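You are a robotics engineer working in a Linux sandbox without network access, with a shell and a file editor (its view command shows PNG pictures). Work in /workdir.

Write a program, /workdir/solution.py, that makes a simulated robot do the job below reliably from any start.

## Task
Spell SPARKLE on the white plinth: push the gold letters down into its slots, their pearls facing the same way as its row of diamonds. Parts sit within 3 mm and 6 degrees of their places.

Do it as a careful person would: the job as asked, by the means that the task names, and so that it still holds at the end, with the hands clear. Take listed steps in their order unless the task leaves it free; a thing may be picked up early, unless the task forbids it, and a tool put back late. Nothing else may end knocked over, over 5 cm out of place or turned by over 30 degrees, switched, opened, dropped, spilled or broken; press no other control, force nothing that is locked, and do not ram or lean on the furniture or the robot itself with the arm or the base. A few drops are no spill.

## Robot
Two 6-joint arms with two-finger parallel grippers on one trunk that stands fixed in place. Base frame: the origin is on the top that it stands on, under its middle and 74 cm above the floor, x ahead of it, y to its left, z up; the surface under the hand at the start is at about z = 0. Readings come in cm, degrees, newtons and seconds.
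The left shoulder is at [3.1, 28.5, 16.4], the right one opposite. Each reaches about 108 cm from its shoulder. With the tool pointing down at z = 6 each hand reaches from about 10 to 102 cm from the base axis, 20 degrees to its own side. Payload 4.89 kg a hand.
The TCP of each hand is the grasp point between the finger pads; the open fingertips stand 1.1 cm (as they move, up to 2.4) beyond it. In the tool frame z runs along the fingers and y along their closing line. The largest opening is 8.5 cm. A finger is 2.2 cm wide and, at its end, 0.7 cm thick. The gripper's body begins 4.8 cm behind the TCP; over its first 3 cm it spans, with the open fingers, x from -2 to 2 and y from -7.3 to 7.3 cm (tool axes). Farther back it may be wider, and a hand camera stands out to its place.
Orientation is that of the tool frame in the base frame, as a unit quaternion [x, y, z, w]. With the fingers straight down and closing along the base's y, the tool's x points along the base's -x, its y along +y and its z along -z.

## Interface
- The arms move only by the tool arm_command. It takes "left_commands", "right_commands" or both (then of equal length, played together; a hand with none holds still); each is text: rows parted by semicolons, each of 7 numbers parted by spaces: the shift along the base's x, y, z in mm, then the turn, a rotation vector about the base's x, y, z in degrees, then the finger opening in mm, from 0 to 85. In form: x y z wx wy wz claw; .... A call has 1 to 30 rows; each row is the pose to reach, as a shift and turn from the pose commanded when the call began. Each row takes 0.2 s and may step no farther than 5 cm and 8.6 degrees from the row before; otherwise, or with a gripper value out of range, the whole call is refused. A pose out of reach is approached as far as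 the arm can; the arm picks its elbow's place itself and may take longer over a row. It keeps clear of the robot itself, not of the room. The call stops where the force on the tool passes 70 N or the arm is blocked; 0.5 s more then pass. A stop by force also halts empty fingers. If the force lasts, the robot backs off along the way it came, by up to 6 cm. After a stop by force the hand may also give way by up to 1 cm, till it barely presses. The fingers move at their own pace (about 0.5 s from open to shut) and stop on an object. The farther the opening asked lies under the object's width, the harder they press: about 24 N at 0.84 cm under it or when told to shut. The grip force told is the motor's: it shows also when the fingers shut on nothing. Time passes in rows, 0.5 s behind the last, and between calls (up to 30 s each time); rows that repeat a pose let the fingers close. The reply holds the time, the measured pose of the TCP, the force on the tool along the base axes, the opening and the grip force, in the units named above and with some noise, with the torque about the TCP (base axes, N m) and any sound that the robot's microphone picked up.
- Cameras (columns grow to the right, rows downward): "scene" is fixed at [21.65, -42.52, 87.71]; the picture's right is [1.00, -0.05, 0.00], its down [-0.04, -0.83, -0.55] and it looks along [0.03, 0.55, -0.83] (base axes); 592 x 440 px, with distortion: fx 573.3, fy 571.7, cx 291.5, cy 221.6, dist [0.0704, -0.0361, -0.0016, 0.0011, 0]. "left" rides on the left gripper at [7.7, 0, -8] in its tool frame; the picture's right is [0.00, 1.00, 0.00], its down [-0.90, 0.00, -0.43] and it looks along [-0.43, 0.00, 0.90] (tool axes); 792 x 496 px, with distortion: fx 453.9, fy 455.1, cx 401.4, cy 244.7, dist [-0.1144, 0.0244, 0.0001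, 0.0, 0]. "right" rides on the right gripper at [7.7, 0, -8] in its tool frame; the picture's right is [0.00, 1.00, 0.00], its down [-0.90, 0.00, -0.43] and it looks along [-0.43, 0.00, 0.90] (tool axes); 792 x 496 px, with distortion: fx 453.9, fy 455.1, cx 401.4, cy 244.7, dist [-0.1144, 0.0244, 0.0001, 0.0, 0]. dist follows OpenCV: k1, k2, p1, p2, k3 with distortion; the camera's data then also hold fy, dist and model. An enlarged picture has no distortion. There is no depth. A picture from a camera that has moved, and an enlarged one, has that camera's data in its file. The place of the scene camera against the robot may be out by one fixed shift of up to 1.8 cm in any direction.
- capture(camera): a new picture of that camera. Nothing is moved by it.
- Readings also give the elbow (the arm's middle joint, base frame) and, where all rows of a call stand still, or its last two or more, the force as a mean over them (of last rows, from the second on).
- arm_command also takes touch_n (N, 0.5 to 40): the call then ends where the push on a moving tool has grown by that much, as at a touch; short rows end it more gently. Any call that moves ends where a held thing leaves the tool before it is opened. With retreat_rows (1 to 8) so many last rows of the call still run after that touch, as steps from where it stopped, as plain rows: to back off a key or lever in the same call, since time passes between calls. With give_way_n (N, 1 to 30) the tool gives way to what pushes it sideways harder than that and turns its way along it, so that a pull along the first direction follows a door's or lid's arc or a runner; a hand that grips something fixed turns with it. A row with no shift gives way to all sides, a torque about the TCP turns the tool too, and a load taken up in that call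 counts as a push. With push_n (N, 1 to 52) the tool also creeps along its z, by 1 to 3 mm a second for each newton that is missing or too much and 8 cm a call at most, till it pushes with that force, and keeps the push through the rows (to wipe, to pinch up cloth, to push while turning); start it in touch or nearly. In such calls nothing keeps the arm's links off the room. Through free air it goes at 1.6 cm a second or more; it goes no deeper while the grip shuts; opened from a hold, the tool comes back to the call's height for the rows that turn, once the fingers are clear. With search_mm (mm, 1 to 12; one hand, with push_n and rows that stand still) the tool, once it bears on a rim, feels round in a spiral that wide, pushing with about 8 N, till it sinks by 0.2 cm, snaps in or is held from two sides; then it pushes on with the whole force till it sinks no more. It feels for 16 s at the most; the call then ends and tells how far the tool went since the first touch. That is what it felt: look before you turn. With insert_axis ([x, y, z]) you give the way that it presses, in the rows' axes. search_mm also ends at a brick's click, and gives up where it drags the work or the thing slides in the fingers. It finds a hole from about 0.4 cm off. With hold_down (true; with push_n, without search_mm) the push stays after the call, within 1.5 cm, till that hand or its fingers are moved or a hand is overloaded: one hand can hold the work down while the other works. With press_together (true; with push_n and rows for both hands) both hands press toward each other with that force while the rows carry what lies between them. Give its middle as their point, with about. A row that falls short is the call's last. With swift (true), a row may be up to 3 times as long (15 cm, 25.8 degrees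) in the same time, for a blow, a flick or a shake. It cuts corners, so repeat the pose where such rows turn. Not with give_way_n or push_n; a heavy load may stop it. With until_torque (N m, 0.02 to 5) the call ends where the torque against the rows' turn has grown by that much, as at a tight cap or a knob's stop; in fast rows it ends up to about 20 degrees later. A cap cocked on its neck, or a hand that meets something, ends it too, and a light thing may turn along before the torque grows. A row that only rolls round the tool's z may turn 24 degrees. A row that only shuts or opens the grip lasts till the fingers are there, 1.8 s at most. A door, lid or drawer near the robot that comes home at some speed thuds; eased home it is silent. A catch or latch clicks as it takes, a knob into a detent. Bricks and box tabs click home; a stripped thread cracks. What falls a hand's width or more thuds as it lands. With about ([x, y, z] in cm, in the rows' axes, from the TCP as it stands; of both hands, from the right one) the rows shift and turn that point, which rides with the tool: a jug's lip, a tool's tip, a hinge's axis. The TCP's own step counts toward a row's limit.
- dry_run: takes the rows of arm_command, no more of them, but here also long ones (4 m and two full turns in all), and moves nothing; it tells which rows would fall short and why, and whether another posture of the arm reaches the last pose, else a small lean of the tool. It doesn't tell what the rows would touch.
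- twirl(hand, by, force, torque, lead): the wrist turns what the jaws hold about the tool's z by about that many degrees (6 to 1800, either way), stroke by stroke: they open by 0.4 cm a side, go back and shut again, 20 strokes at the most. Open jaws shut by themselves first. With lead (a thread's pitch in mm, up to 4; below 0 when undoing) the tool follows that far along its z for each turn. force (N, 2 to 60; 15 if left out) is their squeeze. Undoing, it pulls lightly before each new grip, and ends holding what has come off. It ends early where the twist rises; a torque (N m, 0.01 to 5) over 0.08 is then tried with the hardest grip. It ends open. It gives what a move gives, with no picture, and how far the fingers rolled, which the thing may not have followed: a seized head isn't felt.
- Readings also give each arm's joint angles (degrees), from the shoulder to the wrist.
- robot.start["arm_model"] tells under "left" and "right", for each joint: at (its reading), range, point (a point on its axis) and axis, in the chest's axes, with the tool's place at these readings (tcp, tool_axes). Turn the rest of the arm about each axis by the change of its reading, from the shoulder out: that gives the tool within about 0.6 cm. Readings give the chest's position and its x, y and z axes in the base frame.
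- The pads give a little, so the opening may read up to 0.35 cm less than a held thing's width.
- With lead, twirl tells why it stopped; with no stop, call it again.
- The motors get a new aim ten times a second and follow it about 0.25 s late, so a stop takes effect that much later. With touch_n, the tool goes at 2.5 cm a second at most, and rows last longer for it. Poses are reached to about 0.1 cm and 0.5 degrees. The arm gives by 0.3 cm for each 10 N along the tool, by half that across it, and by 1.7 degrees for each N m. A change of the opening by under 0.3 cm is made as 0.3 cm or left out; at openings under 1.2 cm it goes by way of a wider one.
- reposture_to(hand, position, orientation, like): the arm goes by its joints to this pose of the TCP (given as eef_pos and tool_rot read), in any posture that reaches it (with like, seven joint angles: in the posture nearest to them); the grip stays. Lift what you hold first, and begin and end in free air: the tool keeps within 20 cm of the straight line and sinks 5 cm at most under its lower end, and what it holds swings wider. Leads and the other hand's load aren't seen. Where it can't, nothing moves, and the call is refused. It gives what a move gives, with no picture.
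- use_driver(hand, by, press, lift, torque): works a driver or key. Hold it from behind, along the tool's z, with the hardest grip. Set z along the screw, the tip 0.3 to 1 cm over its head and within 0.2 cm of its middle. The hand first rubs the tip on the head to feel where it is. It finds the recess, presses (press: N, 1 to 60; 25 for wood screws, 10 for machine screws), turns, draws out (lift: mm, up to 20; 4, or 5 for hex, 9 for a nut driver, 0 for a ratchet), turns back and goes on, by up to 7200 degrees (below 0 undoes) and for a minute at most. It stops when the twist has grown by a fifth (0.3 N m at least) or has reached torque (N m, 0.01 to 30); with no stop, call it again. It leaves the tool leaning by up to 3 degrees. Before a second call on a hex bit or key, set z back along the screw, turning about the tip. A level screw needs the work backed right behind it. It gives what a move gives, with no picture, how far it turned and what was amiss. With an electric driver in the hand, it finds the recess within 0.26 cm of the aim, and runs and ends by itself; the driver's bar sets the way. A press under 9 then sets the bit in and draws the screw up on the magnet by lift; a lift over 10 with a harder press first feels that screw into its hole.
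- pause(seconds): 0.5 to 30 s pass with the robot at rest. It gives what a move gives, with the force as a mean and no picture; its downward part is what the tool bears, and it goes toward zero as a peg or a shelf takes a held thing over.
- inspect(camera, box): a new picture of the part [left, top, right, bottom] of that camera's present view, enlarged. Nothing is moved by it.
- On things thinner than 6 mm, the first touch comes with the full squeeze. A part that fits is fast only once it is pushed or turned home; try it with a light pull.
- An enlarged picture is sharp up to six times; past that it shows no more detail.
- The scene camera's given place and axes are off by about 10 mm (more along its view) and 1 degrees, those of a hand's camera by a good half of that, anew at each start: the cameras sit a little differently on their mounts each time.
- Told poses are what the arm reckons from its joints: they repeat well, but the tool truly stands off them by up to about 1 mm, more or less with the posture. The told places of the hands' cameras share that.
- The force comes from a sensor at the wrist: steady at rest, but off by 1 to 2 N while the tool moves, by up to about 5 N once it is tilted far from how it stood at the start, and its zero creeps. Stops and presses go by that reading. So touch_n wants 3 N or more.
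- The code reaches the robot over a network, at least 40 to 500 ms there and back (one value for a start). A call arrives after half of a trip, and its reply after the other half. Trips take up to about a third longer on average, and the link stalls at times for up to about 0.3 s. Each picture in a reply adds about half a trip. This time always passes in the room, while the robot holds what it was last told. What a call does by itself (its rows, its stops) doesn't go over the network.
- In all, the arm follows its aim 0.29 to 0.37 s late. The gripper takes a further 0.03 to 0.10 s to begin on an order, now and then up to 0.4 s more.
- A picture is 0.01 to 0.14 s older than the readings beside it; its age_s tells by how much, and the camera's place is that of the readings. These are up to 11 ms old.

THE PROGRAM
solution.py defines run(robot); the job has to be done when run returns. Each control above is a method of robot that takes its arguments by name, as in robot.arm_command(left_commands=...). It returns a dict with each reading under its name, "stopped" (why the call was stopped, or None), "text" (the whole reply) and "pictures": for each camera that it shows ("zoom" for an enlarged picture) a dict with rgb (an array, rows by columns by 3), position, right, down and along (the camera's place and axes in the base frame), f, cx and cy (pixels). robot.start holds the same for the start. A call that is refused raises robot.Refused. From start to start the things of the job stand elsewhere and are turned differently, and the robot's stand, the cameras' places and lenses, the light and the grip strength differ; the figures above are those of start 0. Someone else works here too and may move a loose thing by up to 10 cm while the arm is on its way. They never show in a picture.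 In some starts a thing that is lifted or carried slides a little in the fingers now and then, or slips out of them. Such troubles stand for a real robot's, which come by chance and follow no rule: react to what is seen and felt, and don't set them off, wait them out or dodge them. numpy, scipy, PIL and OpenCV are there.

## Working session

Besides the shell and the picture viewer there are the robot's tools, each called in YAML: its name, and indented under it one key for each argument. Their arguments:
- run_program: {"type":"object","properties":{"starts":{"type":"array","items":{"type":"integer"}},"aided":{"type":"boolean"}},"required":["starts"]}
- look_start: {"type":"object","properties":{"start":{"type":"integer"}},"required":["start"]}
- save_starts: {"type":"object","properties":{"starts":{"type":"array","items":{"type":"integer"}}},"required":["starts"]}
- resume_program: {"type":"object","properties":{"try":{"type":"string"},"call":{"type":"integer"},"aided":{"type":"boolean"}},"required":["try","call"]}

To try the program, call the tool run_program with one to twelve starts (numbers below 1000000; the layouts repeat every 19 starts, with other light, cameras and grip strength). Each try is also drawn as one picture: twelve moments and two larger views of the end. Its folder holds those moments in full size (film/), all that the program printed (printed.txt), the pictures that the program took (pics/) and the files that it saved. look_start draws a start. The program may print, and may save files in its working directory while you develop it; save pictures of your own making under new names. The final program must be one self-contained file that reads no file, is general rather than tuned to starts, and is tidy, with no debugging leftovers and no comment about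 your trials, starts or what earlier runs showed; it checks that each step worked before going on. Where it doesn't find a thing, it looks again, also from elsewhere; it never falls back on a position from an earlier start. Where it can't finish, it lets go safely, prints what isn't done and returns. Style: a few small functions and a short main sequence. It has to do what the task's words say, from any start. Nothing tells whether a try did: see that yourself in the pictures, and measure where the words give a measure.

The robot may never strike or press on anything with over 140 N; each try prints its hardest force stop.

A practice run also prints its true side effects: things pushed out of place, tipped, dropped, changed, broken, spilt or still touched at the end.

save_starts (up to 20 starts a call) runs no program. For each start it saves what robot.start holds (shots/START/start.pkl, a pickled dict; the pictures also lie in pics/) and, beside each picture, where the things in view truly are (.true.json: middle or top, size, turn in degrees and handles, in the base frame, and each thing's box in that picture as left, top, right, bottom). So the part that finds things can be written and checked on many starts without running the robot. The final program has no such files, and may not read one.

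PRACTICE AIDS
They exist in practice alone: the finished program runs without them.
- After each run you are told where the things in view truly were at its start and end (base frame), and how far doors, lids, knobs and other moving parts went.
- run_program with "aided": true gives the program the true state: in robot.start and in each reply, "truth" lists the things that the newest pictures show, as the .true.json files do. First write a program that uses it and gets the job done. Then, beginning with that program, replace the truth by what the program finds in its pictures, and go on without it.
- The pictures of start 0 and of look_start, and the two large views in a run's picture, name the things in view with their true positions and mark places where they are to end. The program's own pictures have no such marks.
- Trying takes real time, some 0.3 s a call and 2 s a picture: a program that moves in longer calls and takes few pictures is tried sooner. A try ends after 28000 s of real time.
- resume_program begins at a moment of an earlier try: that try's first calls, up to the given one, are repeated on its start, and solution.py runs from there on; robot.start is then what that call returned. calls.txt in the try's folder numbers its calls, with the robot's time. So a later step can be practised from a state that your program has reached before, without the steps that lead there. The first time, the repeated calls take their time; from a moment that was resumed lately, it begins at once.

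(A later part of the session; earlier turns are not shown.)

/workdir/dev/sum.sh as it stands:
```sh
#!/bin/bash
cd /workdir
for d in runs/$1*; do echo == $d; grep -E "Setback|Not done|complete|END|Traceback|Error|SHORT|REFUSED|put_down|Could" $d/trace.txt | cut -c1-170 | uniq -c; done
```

run_program:
  starts: [300,301,302,303,304,305,306,307]

```text
start 300: the program ran to its end; ended at 761 s after 349 calls; force stops 0; side effects: none; picture: runs/023_start300/film.png
truly, at the start (base frame, cm): white plinth middle [20.4, 27.9, 1.4], turned -9.0 degrees; gold s-shaped letter middle [31.5, -10.3, 4.4], turned -90.0 degrees; gold p-shaped letter middle [22.4, 4.0, 0.7], turned 165.0 degrees; gold a-shaped letter middle [18.1, 37.9, 0.7], turned -27.0 degrees; gold r-shaped letter middle [31.5, -3.1, 4.4], turned -90.0 degrees; gold k-shaped letter middle [36.3, 65.3, 0.7], turned 141.0 degrees; gold l-shaped letter middle [22.5, -4.7, 4.4], turned -90.0 degrees; gold e-shaped letter middle [40.9, 47.8, 2.1], turned -179.0 degrees; letter stand middle [27.0, -7.5, 1.0], turned -90.0 degrees
truly, at the end (base frame, cm): white plinth middle [20.4, 27.9, 1.4], turned -9.0 degrees; gold s-shaped letter middle [5.6, 30.2, 5.2], turned -9.0 degrees; gold p-shaped letter middle [10.5, 29.4, 5.2], turned -9.0 degrees; gold a-shaped letter middle [15.4, 28.6, 5.2], turned -9.0 degrees; gold r-shaped letter middle [20.4, 27.9, 5.2], turned -9.0 degrees; gold k-shaped letter middle [25.3, 27.1, 5.2], turned -9.0 degrees; gold l-shaped letter middle [30.3, 26.3, 5.2], turned -10.0 degrees; gold e-shaped letter middle [35.2, 25.5, 5.2], turned -9.0 degrees
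SPARKLE stands complete.

start 301: the program ran to its end; ended at 731 s after 336 calls; force stops 0; side effects: none; picture: runs/023_start301/film.png
truly, at the start (base frame, cm): white plinth middle [35.0, 6.5, 1.4], turned 161.0 degrees; gold s-shaped letter middle [44.6, -11.0, 0.7], turned 94.0 degrees; gold p-shaped letter middle [21.7, -13.3, 2.1], turned -71.0 degrees; gold a-shaped letter middle [46.8, 39.5, 0.7], turned 127.0 degrees; gold r-shaped letter middle [35.8, -11.5, 4.4], turned -90.0 degrees; gold k-shaped letter middle [36.5, 45.9, 4.4], turned -90.0 degrees; gold l-shaped letter middle [26.8, -13.0, 4.4], turned -90.0 degrees; gold e-shaped letter middle [36.5, 38.7, 4.4], turned -90.0 degrees
truly, at the end (base frame, cm): white plinth middle [35.0, 6.5, 1.4], turned 161.0 degrees; gold s-shaped letter middle [49.2, 1.6, 5.2], turned 161.0 degrees; gold p-shaped letter middle [44.4, 3.3, 5.2], turned 161.0 degrees; gold a-shaped letter middle [39.7, 4.9, 5.2], turned 161.0 degrees; gold r-shaped letter middle [35.0, 6.5, 5.2], turned 161.0 degrees; gold k-shaped letter middle [30.2, 8.2, 5.2], turned 161.0 degrees; gold l-shaped letter middle [25.5, 9.8, 5.2], turned 161.0 degrees; gold e-shaped letter middle [20.8, 11.4, 5.2], turned 161.0 degrees; gold t-shaped letter middle [27.4, 37.1, 4.4], turned -90.0 degrees; letter stand middle [31.3, -15.8, 1.0], turned -90.0 degrees
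SPARKLE stands complete.

start 302: the program ran to its end; ended at 581 s after 276 calls; force stops 0; side effects: none; picture: runs/023_start302/film.png
truly, at the start (base frame, cm): white plinth middle [27.6, 25.4, 1.4], turned -17.0 degrees; gold s-shaped letter middle [36.1, -16.3, 3.6], turned -113.0 degrees; gold p-shaped letter middle [22.5, -11.9, 4.4], turned -90.0 degrees; gold a-shaped letter middle [22.6, 54.7, 4.4], turned -97.0 degrees; gold r-shaped letter middle [31.5, -3.1, 4.4], turned -90.0 degrees; gold k-shaped letter middle [31.8, 55.2, 4.4], turned -97.0 degrees; gold l-shaped letter middle [13.5, -9.7, 0.6], turned 89.0 degrees; gold e-shaped letter middle [30.9, 48.1, 4.4], turned -97.0 degrees; gold t-shaped letter middle [21.7, 47.6, 4.4], turned -97.0 degrees; letter stand middle [26.8, 51.4, 1.0], turned -97.0 degrees; letter stand middle [27.0, -7.5, 1.0], turned -90.0 degrees
truly, at the end (base frame, cm): white plinth middle [27.6, 25.4, 1.4], turned -17.0 degrees; gold s-shaped letter middle [13.2, 29.6, 5.2], turned -16.0 degrees; gold p-shaped letter middle [18.0, 28.2, 5.2], turned -17.0 degrees; gold a-shaped letter middle [22.8, 26.8, 5.2], turned -17.0 degrees; gold r-shaped letter middle [27.5, 25.4, 5.2], turned -17.0 degrees; gold k-shaped letter middle [32.4, 23.9, 5.2], turned -17.0 degrees; gold l-shaped letter middle [37.1, 22.5, 5.2], turned -18.0 degrees; gold e-shaped letter middle [42.0, 21.1, 5.2], turned -16.0 degrees
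SPARKLE stands complete.

start 303: the program ran to its end; ended at 6494 s after 2382 calls; force stops 0; side effects: none; picture: runs/023_start303/film.png
truly, at the start (base frame, cm): white plinth middle [24.5, 17.3, 1.4], turned -84.0 degrees; gold s-shaped letter middle [46.7, -10.7, 0.6], turned -50.0 degrees; gold p-shaped letter middle [27.5, -16.9, 4.4], turned -90.0 degrees; gold a-shaped letter middle [27.5, 49.3, 4.4], turned -90.0 degrees; gold r-shaped letter middle [36.5, -8.1, 4.4], turned -90.0 degrees; gold k-shaped letter middle [25.6, 58.4, 0.7], turned -178.0 degrees; gold l-shaped letter middle [19.2, -19.3, 0.6], turned 95.0 degrees; gold e-shaped letter middle [36.5, 43.7, 4.4], turned -90.0 degrees; letter stand middle [32.0, -12.5, 1.0], turned -90.0 degrees
truly, at the end (base frame, cm): white plinth middle [24.5, 17.3, 1.4], turned -84.0 degrees; gold s-shaped letter middle [22.8, 32.2, 5.2], turned -84.0 degrees; gold p-shaped letter middle [23.4, 27.2, 5.2], turned -84.0 degrees; gold a-shaped letter middle [24.0, 22.3, 5.2], turned -84.0 degrees; gold r-shaped letter middle [24.5, 17.3, 5.2], turned -84.0 degrees; gold k-shaped letter middle [25.1, 12.3, 5.2], turned -84.0 degrees; gold l-shaped letter middle [25.6, 7.4, 5.2], turned -84.0 degrees; gold e-shaped letter middle [26.1, 2.4, 5.2], turned -83.0 degrees
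Not done: ['P', 'L', 'E']

start 304: the program ran to its end; ended at 665 s after 293 calls; force stops 0; side effects: none; picture: runs/023_start304/film.png
truly, at the start (base frame, cm): white plinth middle [23.1, 14.7, 1.4], turned -168.0 degrees; gold s-shaped letter middle [31.5, -15.3, 4.4], turned -90.0 degrees; gold p-shaped letter middle [22.5, -16.9, 4.4], turned -90.0 degrees; gold a-shaped letter middle [22.0, 50.8, 4.4], turned -90.0 degrees; gold r-shaped letter middle [11.9, -8.6, 0.6], turned 86.0 degrees; gold k-shaped letter middle [31.0, 52.3, 4.4], turned -90.0 degrees; gold l-shaped letter middle [19.0, -3.7, 3.6], turned -2.0 degrees; gold e-shaped letter middle [25.4, 37.2, 2.1], turned -157.0 degrees
truly, at the end (base frame, cm): white plinth middle [23.1, 14.7, 1.4], turned -168.0 degrees; gold s-shaped letter middle [37.8, 17.8, 5.2], turned -169.0 degrees; gold p-shaped letter middle [32.9, 16.8, 5.2], turned -168.0 degrees; gold a-shaped letter middle [28.1, 15.7, 5.2], turned -168.0 degrees; gold r-shaped letter middle [23.1, 14.7, 5.2], turned -169.0 degrees; gold k-shaped letter middle [18.3, 13.7, 5.2], turned -168.0 degrees; gold l-shaped letter middle [13.3, 12.6, 5.2], turned -168.0 degrees; gold e-shaped letter middle [8.4, 11.6, 5.2], turned -168.0 degrees; letter stand middle [27.1, -12.5, 1.0], turned -90.0 degrees
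SPARKLE stands complete.

start 305: the program ran to its end; ended at 878 s after 473 calls; force stops 0; side effects: none; picture: runs/023_start305/film.png
truly, at the start (base frame, cm): white plinth middle [27.7, 14.6, 1.4], turned 31.0 degrees; gold s-shaped letter middle [31.5, -15.3, 4.4], turned -90.0 degrees; gold p-shaped letter middle [37.3, -22.0, 2.1], turned -8.0 degrees; gold a-shaped letter middle [22.5, 49.3, 4.4], turned -90.0 degrees; gold r-shaped letter middle [32.7, -1.0, 0.7], turned -175.0 degrees; gold k-shaped letter middle [35.8, 60.6, 0.7], turned -165.0 degrees; gold l-shaped letter middle [22.5, -9.7, 4.4], turned -90.0 degrees; gold e-shaped letter middle [31.3, 33.6, 0.7], turned 58.0 degrees; letter stand middle [27.0, -12.5, 1.0], turned -90.0 degrees
truly, at the end (base frame, cm): white plinth middle [27.7, 14.6, 1.4], turned 31.0 degrees; gold s-shaped letter middle [14.9, 6.8, 5.2], turned 32.0 degrees; gold p-shaped letter middle [19.2, 9.4, 5.2], turned 31.0 degrees; gold a-shaped letter middle [23.5, 12.0, 5.2], turned 31.0 degrees; gold r-shaped letter middle [27.7, 14.6, 5.2], turned 31.0 degrees; gold k-shaped letter middle [32.0, 17.2, 5.2], turned 31.0 degrees; gold l-shaped letter middle [36.3, 19.8, 5.2], turned 31.0 degrees; gold e-shaped letter middle [40.6, 22.4, 5.2], turned 31.0 degrees
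SPARKLE stands complete.

start 306: the program ran to its end; ended at 759 s after 355 calls; force stops 0; side effects: none; picture: runs/023_start306/film.png
truly, at the start (base frame, cm): white plinth middle [33.8, 22.0, 1.4], turned -23.0 degrees; gold s-shaped letter middle [33.9, -25.8, 0.7], turned -8.0 degrees; gold p-shaped letter middle [15.9, -20.7, 0.7], turned -58.0 degrees; gold a-shaped letter middle [44.0, 37.9, 0.7], turned 76.0 degrees; gold r-shaped letter middle [44.1, -13.5, 0.7], turned 43.0 degrees; gold k-shaped letter middle [16.2, 49.5, 0.6], turned 32.0 degrees; gold l-shaped letter middle [18.7, -8.5, 0.7], turned -95.0 degrees; gold e-shaped letter middle [36.5, 43.7, 4.4], turned -90.0 degrees; letter stand middle [32.0, -12.5, 1.0], turned -90.0 degrees
truly, at the end (base frame, cm): white plinth middle [33.8, 22.0, 1.4], turned -23.0 degrees; gold s-shaped letter middle [20.1, 27.9, 5.2], turned -23.0 degrees; gold p-shaped letter middle [24.7, 25.9, 5.2], turned -23.0 degrees; gold a-shaped letter middle [29.2, 24.0, 5.2], turned -24.0 degrees; gold r-shaped letter middle [33.8, 22.0, 5.2], turned -22.0 degrees; gold k-shaped letter middle [38.4, 20.0, 5.2], turned -23.0 degrees; gold l-shaped letter middle [43.0, 18.1, 5.2], turned -24.0 degrees; gold e-shaped letter middle [47.6, 16.1, 5.2], turned -23.0 degrees; gold t-shaped letter middle [27.5, 42.1, 4.4], turned -90.0 degrees; letter stand middle [32.0, -12.5, 1.0], turned -90.0 degrees; letter stand middle [32.0, 46.5, 1.0], turned -90.0 degrees
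SPARKLE stands complete.

start 307: the program ran to its end; ended at 605 s after 301 calls; force stops 0; side effects: none; picture: runs/023_start307/film.png
truly, at the start (base frame, cm): white plinth middle [27.0, 11.7, 1.4], turned -140.0 degrees; gold s-shaped letter middle [44.0, -13.6, 0.7], turned 123.0 degrees; gold p-shaped letter middle [22.0, -4.5, 0.7], turned -153.0 degrees; gold a-shaped letter middle [35.9, 29.9, 0.7], turned 7.0 degrees; gold r-shaped letter middle [33.6, -30.1, 0.7], turned 22.0 degrees; gold k-shaped letter middle [32.7, 47.2, 4.4], turned -93.0 degrees; gold l-shaped letter middle [22.5, -14.7, 4.4], turned -90.0 degrees; gold e-shaped letter middle [32.4, 40.0, 4.4], turned -93.0 degrees
truly, at the end (base frame, cm): white plinth middle [27.0, 11.7, 1.4], turned -140.0 degrees; gold s-shaped letter middle [38.5, 21.3, 5.2], turned -141.0 degrees; gold p-shaped letter middle [34.7, 18.1, 5.2], turned -141.0 degrees; gold a-shaped letter middle [30.8, 14.9, 5.2], turned -142.0 degrees; gold r-shaped letter middle [27.0, 11.7, 5.2], turned -140.0 degrees; gold k-shaped letter middle [23.2, 8.5, 5.2], turned -140.0 degrees; gold l-shaped letter middle [19.4, 5.3, 5.2], turned -140.0 degrees; gold e-shaped letter middle [15.6, 2.1, 5.2], turned -140.0 degrees
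SPARKLE stands complete.
```

```bash
cd /workdir; dev/sum.sh 023 | cut -c1-160 | head -70; sort -k2 -n /tmp/mem.txt | tail -3; grep -n "check_word" runs/023_start303/trace.txt | head -5
```

```text
== runs/023_start300
      1   14   25.0   SHORT P([25.24, 42.24, 37.01] r[-41.4, -164.1, -15.3]) t: 25.0
      1  214  470.7    SHORT P([33.82, 35.24, 3.84] r[50.5, -137.1, -38.5]) t: 470.7
      1 Setback: no letter lay within the fingers' reach
      1 SPARKLE stands complete.
      1  349  760.5  END cpu 59
== runs/023_start301
      1 Setback: A slipped out of the left hand
      1 SPARKLE stands complete.
      1  336  731.2  END cpu 54
== runs/023_start302
      1 SPARKLE stands complete.
      1  276  580.6  END cpu 43
== runs/023_start303
      1 Setback: L slipped out of the left hand
      1 Setback: K slipped out of the left hand
      1 Setback: S slipped out of the right hand
     21 Setback: no letter lay within the fingers' reach
      1 Not done: ['P', 'L', 'E']
      1 2382 6493.5  END cpu 1227
== runs/023_start304
      1 SPARKLE stands complete.
      1  293  665.0  END cpu 51
== runs/023_start305
      3 Setback: K does not go into its slot
      1  313  555.1  > put_down right
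      1 SPARKLE stands complete.
      1  473  877.9  END cpu 65
== runs/023_start306
      1 SPARKLE stands complete.
      1  355  758.6  END cpu 49
== runs/023_start307
      1 SPARKLE stands complete.
      1  301  604.5  END cpu 43
21:14:53 2202 277 276 275 275 271 265 254 251 16 16 16 16 16 16 15 15 14
21:16:33 2208 284 277 277 275 275 263 251 238 16 16 16 16 16 16 15 15 14
21:12:53 2233 311 276 272 270 270 269 268 250 15 15 15 15 15 15 15 15 14
```

View /workdir/runs/023_start303/film.png

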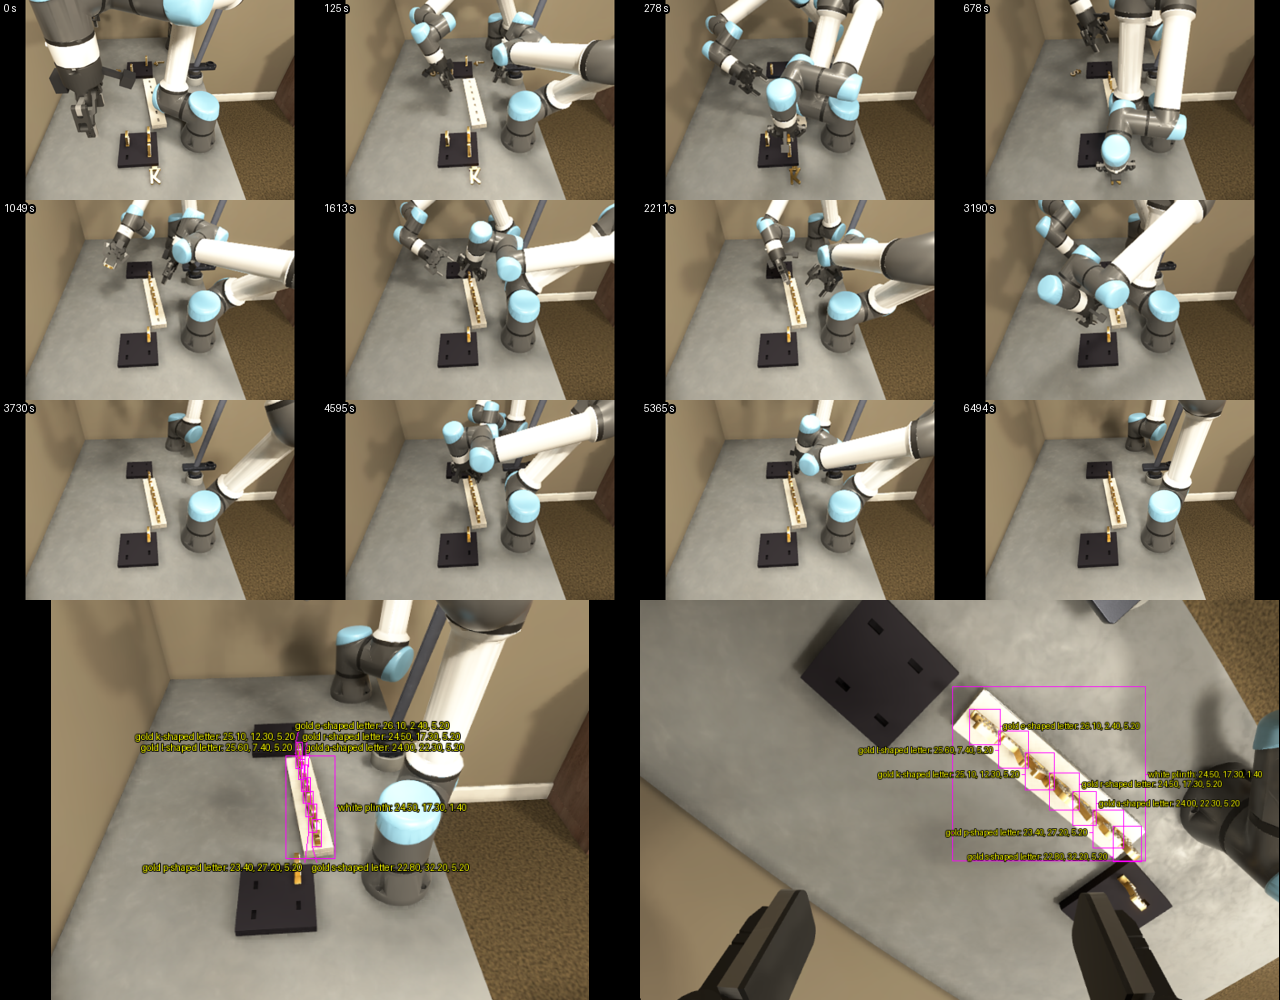

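```bash
cd /workdir; grep -v "fit plinth\|fit stand" runs/023_start303/trace.txt | cut -c1-170 | awk 'NR>40' | head -290
```

```text
        [ 88,  85,  76],
        ...,
        [101,  96,  85],
        [100,  96,  85],
        [101,  97,  87]],

       [[ 45,  43,  37],
        [ 83,  81,  74],
        [ 87,  86,  77],
        ...,
        [102,  98,  87],
        [100,  97,  87],
        [100,  96,  86]],

       [[ 31,  28,  24],
        [ 86,  83,  77],
        [ 90,  88,  80],
        ...,
        [101,  97,  87],
        [100,  96,  86],
        [100,  95,  86]]], shape=(496, 792, 3), dtype=uint8), lens=array([[453.9,   0. , 401.4],
       [  0. , 455.1, 244.7],
       [  0. ,   0. ,   1. ]]), bend=array([-1.144e-01,  2.440e-02,  1.000e-04,  0.000e+00,  0.000e+00]), told=array([[ 8.63376537e-01,  5.03216291e-01, -3.68010819e-02,
         2.70300000e+01],
       [ 5.03772494e-01, -8.63806632e-01,  7.16778672e-03,
         5.76400000e+01],
       [-2.81820716e-02, -2.47278717e-02, -9.99296904e-01,
         2.69600000e+01],
       [ 0.00000000e+00,  0.00000000e+00,  0.00000000e+00,
         1.00000000e+00]]), camera=array([[ 8.64689690e-01,  5.01066721e-01, -3.52687053e-02,
         2.65096833e+01],
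       [ 5.01662499e-01, -8.65003979e-01,  1.01416495e-02,
         5.78354054e+01],
       [-2.54259274e-02, -2.64623666e-02, -9.99326406e-01,
         2.82289577e+01],
       [ 0.00000000e+00,  0.00000000e+00,  0.00000000e+00,
         1.00000000e+00]]), robot=array([[ 32.50516321,  56.64675323,  15.32415565,   0.37      ],
       [ 32.67940929,  56.38239993,  15.94845977,   0.37      ],
       [ 32.85365538,  56.11804664,  16.57276389,   0.37      ],
       [ 33.04034762,  55.83481097,  17.24166117,   0.37      ],
       [ 33.239486  ,  55.53269292,  17.95515159,   0.37      ],
       [ 32.17572313,  57.22926215,  15.66275952,   0.37      ],
       [ 32.34996922,  56.96490886,  16.28706365,   0.37      ],
       [ 32.5242153 ,  56.70055557,  16.91136777,   0.37      ],
       [ 32.71090754,  56.4173199 ,  17.58026505,   0.37      ],
       [ 32.91004592,  56.11520185,  18.29375547,   0.37      ],
       [ 31.84628305,  57.81177108,  16.0013634 ,   0.37      ],
       [ 32.02052914,  57.54741778,  16.62566752,   0.37      ],
       [ 32.19477522,  57.28306449,  17.24997165,   0.37      ],
       [ 32.38146746,  56.99982882,  17.91886892,   0.37      ],
       [ 32.58060584,  56.69771077,  18.63235935,   0.37      ],
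       [ 33.00917465,  57.01443511,  16.06798526,   0.4       ],
       [ 33.20831304,  56.71231706,  16.78147569,   0.4       ],
       [ 33.40745142,  56.41019901,  17.49496611,   0.4       ],
       [ 33.60658981,  56.10808096,  18.20845654,   0.4       ],
       [ 32.70169725,  57.55811011,  16.38401555,   0.4       ],
       [ 32.90083563,  57.25599206,  17.09750597,   0.4       ],
       [ 33.09997401,  56.95387401,  17.8109964 ,   0.4       ],
       [ 33.2991124 ,  56.65175596,  18.52448683,   0.4       ],
       [ 34.28375612,  55.09974009,  19.16223559,   1.        ],
       [ 33.40524924,  56.65309723,  20.06517926,   1.        ],
       [ 35.2725928 ,  56.19386924,  19.34954129,   1.        ],
       [ 34.83333936,  56.97054781,  19.80101313,   1.        ],
       [ 35.24037391,  55.90491867,  20.92277222,   1.4       ],
       [ 35.42778174,  55.22762881,  22.27026724,   1.4       ],
       [ 35.61518957,  54.55033896,  23.61776226,   1.4       ],
       [ 31.88862173,  52.9492088 ,  22.74651353,   2.4       ],
       [ 24.56383231,  52.00870553,  15.57669706,   0.37      ],
       [ 24.7380784 ,  51.74435224,  16.20100118,   0.37      ],
       [ 24.91232448,  51.47999894,  16.8253053 ,   0.37      ],
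       [ 25.09901672,  51.19676327,  17.49420258,   0.37      ],
       [ 25.2981551 ,  50.89464523,  18.207693  ,   0.37      ],
       [ 24.23439223,  52.59121446,  15.91530093,   0.37      ],
       [ 24.40863832,  52.32686116,  16.53960506,   0.37      ],
       [ 24.5828844 ,  52.06250787,  17.16390918,   0.37      ],
       [ 24.76957664,  51.7792722 ,  17.83280645,   0.37      ],
       [ 24.96871502,  51.47715415,  18.54629688,   0.37      ],
       [ 23.90495215,  53.17372338,  16.25390481,   0.37      ],
       [ 24.07919824,  52.90937009,  16.87820893,   0.37      ],
       [ 24.25344433,  52.6450168 ,  17.50251306,   0.37      ],
       [ 24.44013656,  52.36178113,  18.17141033,   0.37      ],
       [ 24.63927494,  52.05966308,  18.88490076,   0.37      ],
       [ 24.03201799,  51.77142467,  16.35346685,   0.4       ],
       [ 24.23115637,  51.46930662,  17.06695728,   0.4       ],
       [ 24.43029476,  51.16718857,  17.78044771,   0.4       ],
       [ 24.62943314,  50.86507052,  18.49393813,   0.4       ],
       [ 23.72454058,  52.31509967,  16.66949714,   0.4       ],
       [ 23.92367897,  52.01298162,  17.38298757,   0.4       ],
       [ 24.12281735,  51.71086357,  18.09647799,   0.4       ],
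       [ 24.32195573,  51.40874552,  18.80996842,   0.4       ],
       [ 25.22028064,  49.80631609,  19.45046219,   1.        ],
       [ 24.34177376,  51.35967322,  20.35340587,   1.        ],
       [ 23.79219052,  49.48886551,  19.71462833,   1.        ],
       [ 23.35293708,  50.26554407,  20.16610016,   1.        ],
       [ 24.13401983,  49.4183737 ,  21.27596419,   1.4       ],
       [ 24.69547586,  48.95954262,  22.61156414,   1.4       ],
       [ 25.25693188,  48.50071153,  23.94716409,   1.4       ],
       [ 28.43586917,  50.93266632,  22.85631415,   2.4       ],
       [ 33.9992787 ,  13.10558251,  13.04395934,   0.37      ],
       [ 34.2352062 ,  13.10234401,  13.7029948 ,   0.37      ],
       [ 34.4711337 ,  13.0991055 ,  14.36203025,   0.37      ],
       [ 34.72391316,  13.09563568,  15.06813966,   0.37      ],
       [ 34.99354459,  13.09193453,  15.82132304,   0.37      ],
       [ 34.70538812,  13.10313922,  12.79116788,   0.37      ],
       [ 34.94131562,  13.09990072,  13.45020333,   0.37      ],
       [ 35.17724311,  13.09666222,  14.10923878,   0.37      ],
       [ 35.43002258,  13.09319239,  14.81534819,   0.37      ],
       [ 35.699654  ,  13.08949125,  15.56853157,   0.37      ],
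       [ 35.41149753,  13.10069594,  12.53837641,   0.37      ],
       [ 35.64742503,  13.09745744,  13.19741186,   0.37      ],
       [ 35.88335253,  13.09421893,  13.85644731,   0.37      ],
       [ 36.13613199,  13.09074911,  14.56255673,   0.37      ],
       [ 36.40576342,  13.08704796,  15.3157401 ,   0.37      ],
       [ 34.59217007,  12.50128185,  13.51914409,   0.4       ],
       [ 34.86180149,  12.4975807 ,  14.27232747,   0.4       ],
       [ 35.13143292,  12.49387955,  15.02551084,   0.4       ],
       [ 35.40106434,  12.49017841,  15.77869421,   0.4       ],
       [ 35.25120552,  12.49900145,  13.28320539,   0.4       ],
       [ 35.52083694,  12.4953003 ,  14.03638876,   0.4       ],
       [ 35.79046837,  12.49159915,  14.78957214,   0.4       ],
       [ 36.0600998 ,  12.48789801,  15.54275551,   0.4       ],
       [ 35.26072653,  12.43581971,  17.31568817,   1.        ],
       [ 37.14368496,  12.42930429,  16.64157759,   1.        ],
       [ 35.72498913,  11.03421327,  17.14259973,   1.        ],
       [ 36.66646835,  11.03095556,  16.80554444,   1.        ],
       [ 36.70370831,  11.24228849,  18.39095847,   1.4       ],
       [ 37.21168788,  11.45199257,  19.80784485,   1.4       ],
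       [ 37.71966745,  11.66169665,  21.22473123,   1.4       ],
       [ 37.36742997,  15.6667217 ,  20.20213494,   2.4       ],
       [ 34.04184189,  22.30543523,  13.07393031,   0.37      ],
       [ 34.27776939,  22.30219673,  13.73296576,   0.37      ],
       [ 34.51369689,  22.29895822,  14.39200121,   0.37      ],
       [ 34.76647635,  22.2954884 ,  15.09811063,   0.37      ],
       [ 35.03610778,  22.29178725,  15.851294  ,   0.37      ],
       [ 34.74795131,  22.30299195,  12.82113884,   0.37      ],
       [ 34.9838788 ,  22.29975344,  13.48017429,   0.37      ],
       [ 35.2198063 ,  22.29651494,  14.13920975,   0.37      ],
       [ 35.47258576,  22.29304511,  14.84531916,   0.37      ],
       [ 35.74221719,  22.28934397,  15.59850253,   0.37      ],
       [ 35.45406072,  22.30054866,  12.56834737,   0.37      ],
       [ 35.68998822,  22.29731016,  13.22738282,   0.37      ],
       [ 35.92591572,  22.29407165,  13.88641828,   0.37      ],
       [ 36.17869518,  22.29060183,  14.59252769,   0.37      ],
       [ 36.4483266 ,  22.28690068,  15.34571107,   0.37      ],
       [ 34.64028497,  22.90111536,  13.55302431,   0.4       ],
       [ 34.9099164 ,  22.89741421,  14.30620769,   0.4       ],
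       [ 35.17954783,  22.89371307,  15.05939106,   0.4       ],
       [ 35.44917925,  22.89001192,  15.81257444,   0.4       ],
       [ 35.29932043,  22.89883496,  13.31708561,   0.4       ],
       [ 35.56895185,  22.89513381,  14.07026898,   0.4       ],
       [ 35.83858328,  22.89143267,  14.82345236,   0.4       ],
       [ 36.1082147 ,  22.88773152,  15.57663573,   0.4       ],
       [ 35.30930408,  22.93565163,  17.34989417,   1.        ],
       [ 37.19226251,  22.9291362 ,  16.67578358,   1.        ],
       [ 35.78652069,  24.33400036,  17.18592732,   1.        ],
       [ 36.72799991,  24.33074264,  16.84887203,   1.        ],
       [ 36.76323508,  24.10874918,  18.43287438,   1.4       ],
       [ 37.26920987,  23.88512687,  19.84834909,   1.4       ],
       [ 37.77518465,  23.66150455,  21.26382379,   1.4       ],
       [ 37.3859357 ,  19.66665766,  20.2151658 ,   2.4       ],
       [ 38.99447139,  17.6444828 ,  24.72775062,   4.4       ],
       [ 40.34262852,  17.62597706,  28.49366749,   4.4       ],
       [ 34.08373635,  17.66839538,  24.36154099,   2.8       ],
       [ 45.75111479,  17.62906189,  19.86590609,   2.6       ],
       [ 43.64727197,  17.63184335,  21.99987836,   1.5       ],
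       [  6.        ,  42.        ,   2.4       ,   7.8       ],
       [  6.        ,  42.        ,   8.4       ,   6.4       ],
       [  6.        ,  42.        ,  13.4       ,   6.4       ],
       [  6.        ,  42.        ,  18.4       ,   6.4       ],
       [  9.44145862,  37.08508773,  16.4       ,   6.4       ],
       [ 12.02255258,  33.39890353,  16.4       ,   6.4       ],
       [ 14.60364655,  29.71271934,  16.4       ,   6.4       ],
       [ 11.88997758,  29.27751738,  20.86056051,   5.6       ],
       [  9.76815381,  27.79180038,  25.53352866,   5.6       ],
       [  7.64633004,  26.30608338,  30.20649681,   5.6       ],
       [  5.52450627,  24.82036638,  34.87946496,   5.6       ],
       [  3.4026825 ,  23.33464938,  39.5524331 ,   5.6       ],
       [  1.28085873,  21.84893238,  44.22540125,   5.6       ],
       [ -0.84096505,  20.36321538,  48.8983694 ,   5.6       ],
       [ -2.96278882,  18.87749838,  53.57133755,   5.6       ],
       [ -9.73099077,  28.5434925 ,  53.57133755,   6.2       ],
       [ -6.00274393,  23.21900422,  53.57133755,   6.2       ],
       [ -2.27449709,  17.89451593,  53.57133755,   6.2       ],
       [-10.47664013,  29.60839016,  53.57133755,   4.4       ],
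       [ -6.8486901 ,  32.2555259 ,  51.60962729,   4.4       ],
       [ -3.22074006,  34.90266164,  49.64791703,   4.4       ],
       [  0.40720998,  37.54979739,  47.68620677,   4.4       ],
       [  4.03516002,  40.19693313,  45.72449652,   4.4       ],
       [  7.66311005,  42.84406887,  43.76278626,   4.4       ],
       [ 11.29106009,  45.49120461,  41.801076  ,   4.4       ],
       [ 14.91901013,  48.13834035,  39.83936574,   4.4       ],
       [ 18.54696017,  50.78547609,  37.87765548,   4.4       ],
       [ 17.97338373,  51.60462814,  37.87765548,   4.5       ],
       [ 20.72655063,  47.67269832,  37.87765548,   4.5       ],
       [ 23.47971752,  43.74076851,  37.87765548,   4.5       ],
       [ 26.23288441,  39.8088387 ,  37.87765548,   4.5       ],
       [ 25.00424805,  38.94853825,  37.85932998,   4.5       ],
       [ 29.71402078,  42.24635663,  37.92957773,   4.5       ],
       [ 34.42379352,  45.544175  ,  37.99982549,   4.5       ],
       [ 34.92495583,  44.79045103,  39.78328743,   4.5       ],
       [ 34.04792179,  46.10946798,  36.66222902,   4.5       ],
       [ 33.17088776,  47.42848492,  33.54117061,   4.5       ],
       [  6.        , -42.        ,   2.4       ,   7.8       ],
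       [  6.        , -42.        ,   8.4       ,   6.4       ],
       [  6.        , -42.        ,  13.4       ,   6.4       ],
       [  6.        , -42.        ,  18.4       ,   6.4       ],
       [  1.60474261, -37.91567479,  16.4       ,   6.4       ],
       [ -1.69170044, -34.85243088,  16.4       ,   6.4       ],
       [ -4.98814348, -31.78918697,  16.4       ,   6.4       ],
       [ -2.26938378, -30.62629018,  20.72504529,   5.6       ],
       [ -0.34207041, -28.55225398,  25.25604512,   5.6       ],
       [  1.58524296, -26.47821778,  29.78704495,   5.6       ],
       [  3.51255634, -24.40418157,  34.31804477,   5.6       ],
       [  5.43986971, -22.33014537,  38.8490446 ,   5.6       ],
       [  7.36718309, -20.25610917,  43.38004443,   5.6       ],
       [  9.29449646, -18.18207297,  47.91104426,   5.6       ],
       [ 11.22180983, -16.10803677,  52.44204409,   5.6       ],
       [ 19.86581604, -24.14054302,  52.44204409,   6.2       ],
       [ 15.1042872 , -19.71585737,  52.44204409,   6.2       ],
       [ 10.34275835, -15.29117172,  52.44204409,   6.2       ],
       [ 20.81812181, -25.02548015,  52.44204409,   4.4       ],
       [ 24.00036051, -21.72952366,  50.70201997,   4.4       ],
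       [ 27.18259921, -18.43356717,  48.96199586,   4.4       ],
       [ 30.36483792, -15.13761069,  47.22197174,   4.4       ],
       [ 33.54707662, -11.8416542 ,  45.48194762,   4.4       ],
       [ 36.72931532,  -8.54569771,  43.74192351,   4.4       ],
       [ 39.91155402,  -5.24974123,  42.00189939,   4.4       ],
       [ 43.09379273,  -1.95378474,  40.26187528,   4.4       ],
       [ 46.27603143,   1.34217175,  38.52185116,   4.4       ],
       [ 47.00857433,   0.66145088,  38.52185116,   4.5       ],
       [ 43.49236841,   3.92891105,  38.52185116,   4.5       ],
       [ 39.9761625 ,   7.19637122,  38.52185116,   4.5       ],
       [ 36.45995659,  10.46383139,  38.52185116,   4.5       ],
       [ 35.46750538,   9.3958267 ,  38.87456433,   4.5       ],
       [ 39.27190167,  13.48984469,  37.52249718,   4.5       ],
       [ 43.07629795,  17.58386268,  36.17043003,   4.5       ],
       [ 43.75306146,  17.57651502,  38.05243353,   4.5       ],
       [ 42.56872532,  17.58937343,  34.75892741,   4.5       ],
       [ 41.38438919,  17.60223184,  31.46542128,   4.5       ],
       [  0.        ,   0.        ,   2.        ,   6.        ],
       [  3.        ,   0.        ,   8.        ,   5.        ],
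       [ -4.        ,   0.        ,   8.        ,   5.        ],
       [  0.        ,   0.        ,  12.        ,   3.5       ],
       [  0.        ,   0.        ,  17.        ,   3.5       ],
       [  0.        ,   0.        ,  22.        ,   3.5       ],
       [  0.        ,   0.        ,  27.        ,   3.5       ],
       [  0.        ,   0.        ,  32.        ,   3.5       ],
       [  0.        ,   0.        ,  37.        ,   3.5       ],
       [  0.        ,   0.        ,  42.        ,   3.5       ],
       [  0.        ,   0.        ,  47.        ,   3.5       ],
       [  0.        ,   0.        ,  52.        ,   3.5       ],
       [  0.        ,   0.        ,  57.        ,   3.5       ],
       [  0.        ,   0.        ,  62.        ,   3.5       ],
       [  0.        ,   0.        ,  67.        ,   3.5       ],
       [  0.        ,   0.        ,  72.        ,   3.5       ],
       [  0.        ,   0.        ,  77.        ,   3.5       ],
       [  0.        ,   0.        ,  82.        ,   3.5       ],
       [  0.        ,   0.        ,  87.        ,   3.5       ],
       [  0.        ,   0.        ,  92.        ,   3.5       ],
       [  0.        ,   0.        ,  97.        ,   3.5       ]]), distance=np.float64(25.011126433232157)), View(hand='left', rgb=array([[[ 85,  83,  76],
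        [ 87,  85,  77],
        [ 87,  85,  77],
        ...,
        [232, 230, 215],
        [233, 231, 216],
        [233, 230, 215]],

       [[ 87,  84,  77],
        [ 87,  84,  77],
        [ 85,  83,  77],
        ...,
        [233, 231, 217],
        [235, 232, 218],
        [234, 231, 216]],

       [[ 86,  85,  77],
        [ 86,  85,  78],
        [ 86,  84,  77],
        ...,
        [235, 232, 220],
        [235, 233, 219],
        [233, 231, 216]],

       ...,

       [[163, 162, 150],
        [171, 170, 159],
        [171, 170, 159],
        ...,
        [ 26,  23,  20],
```

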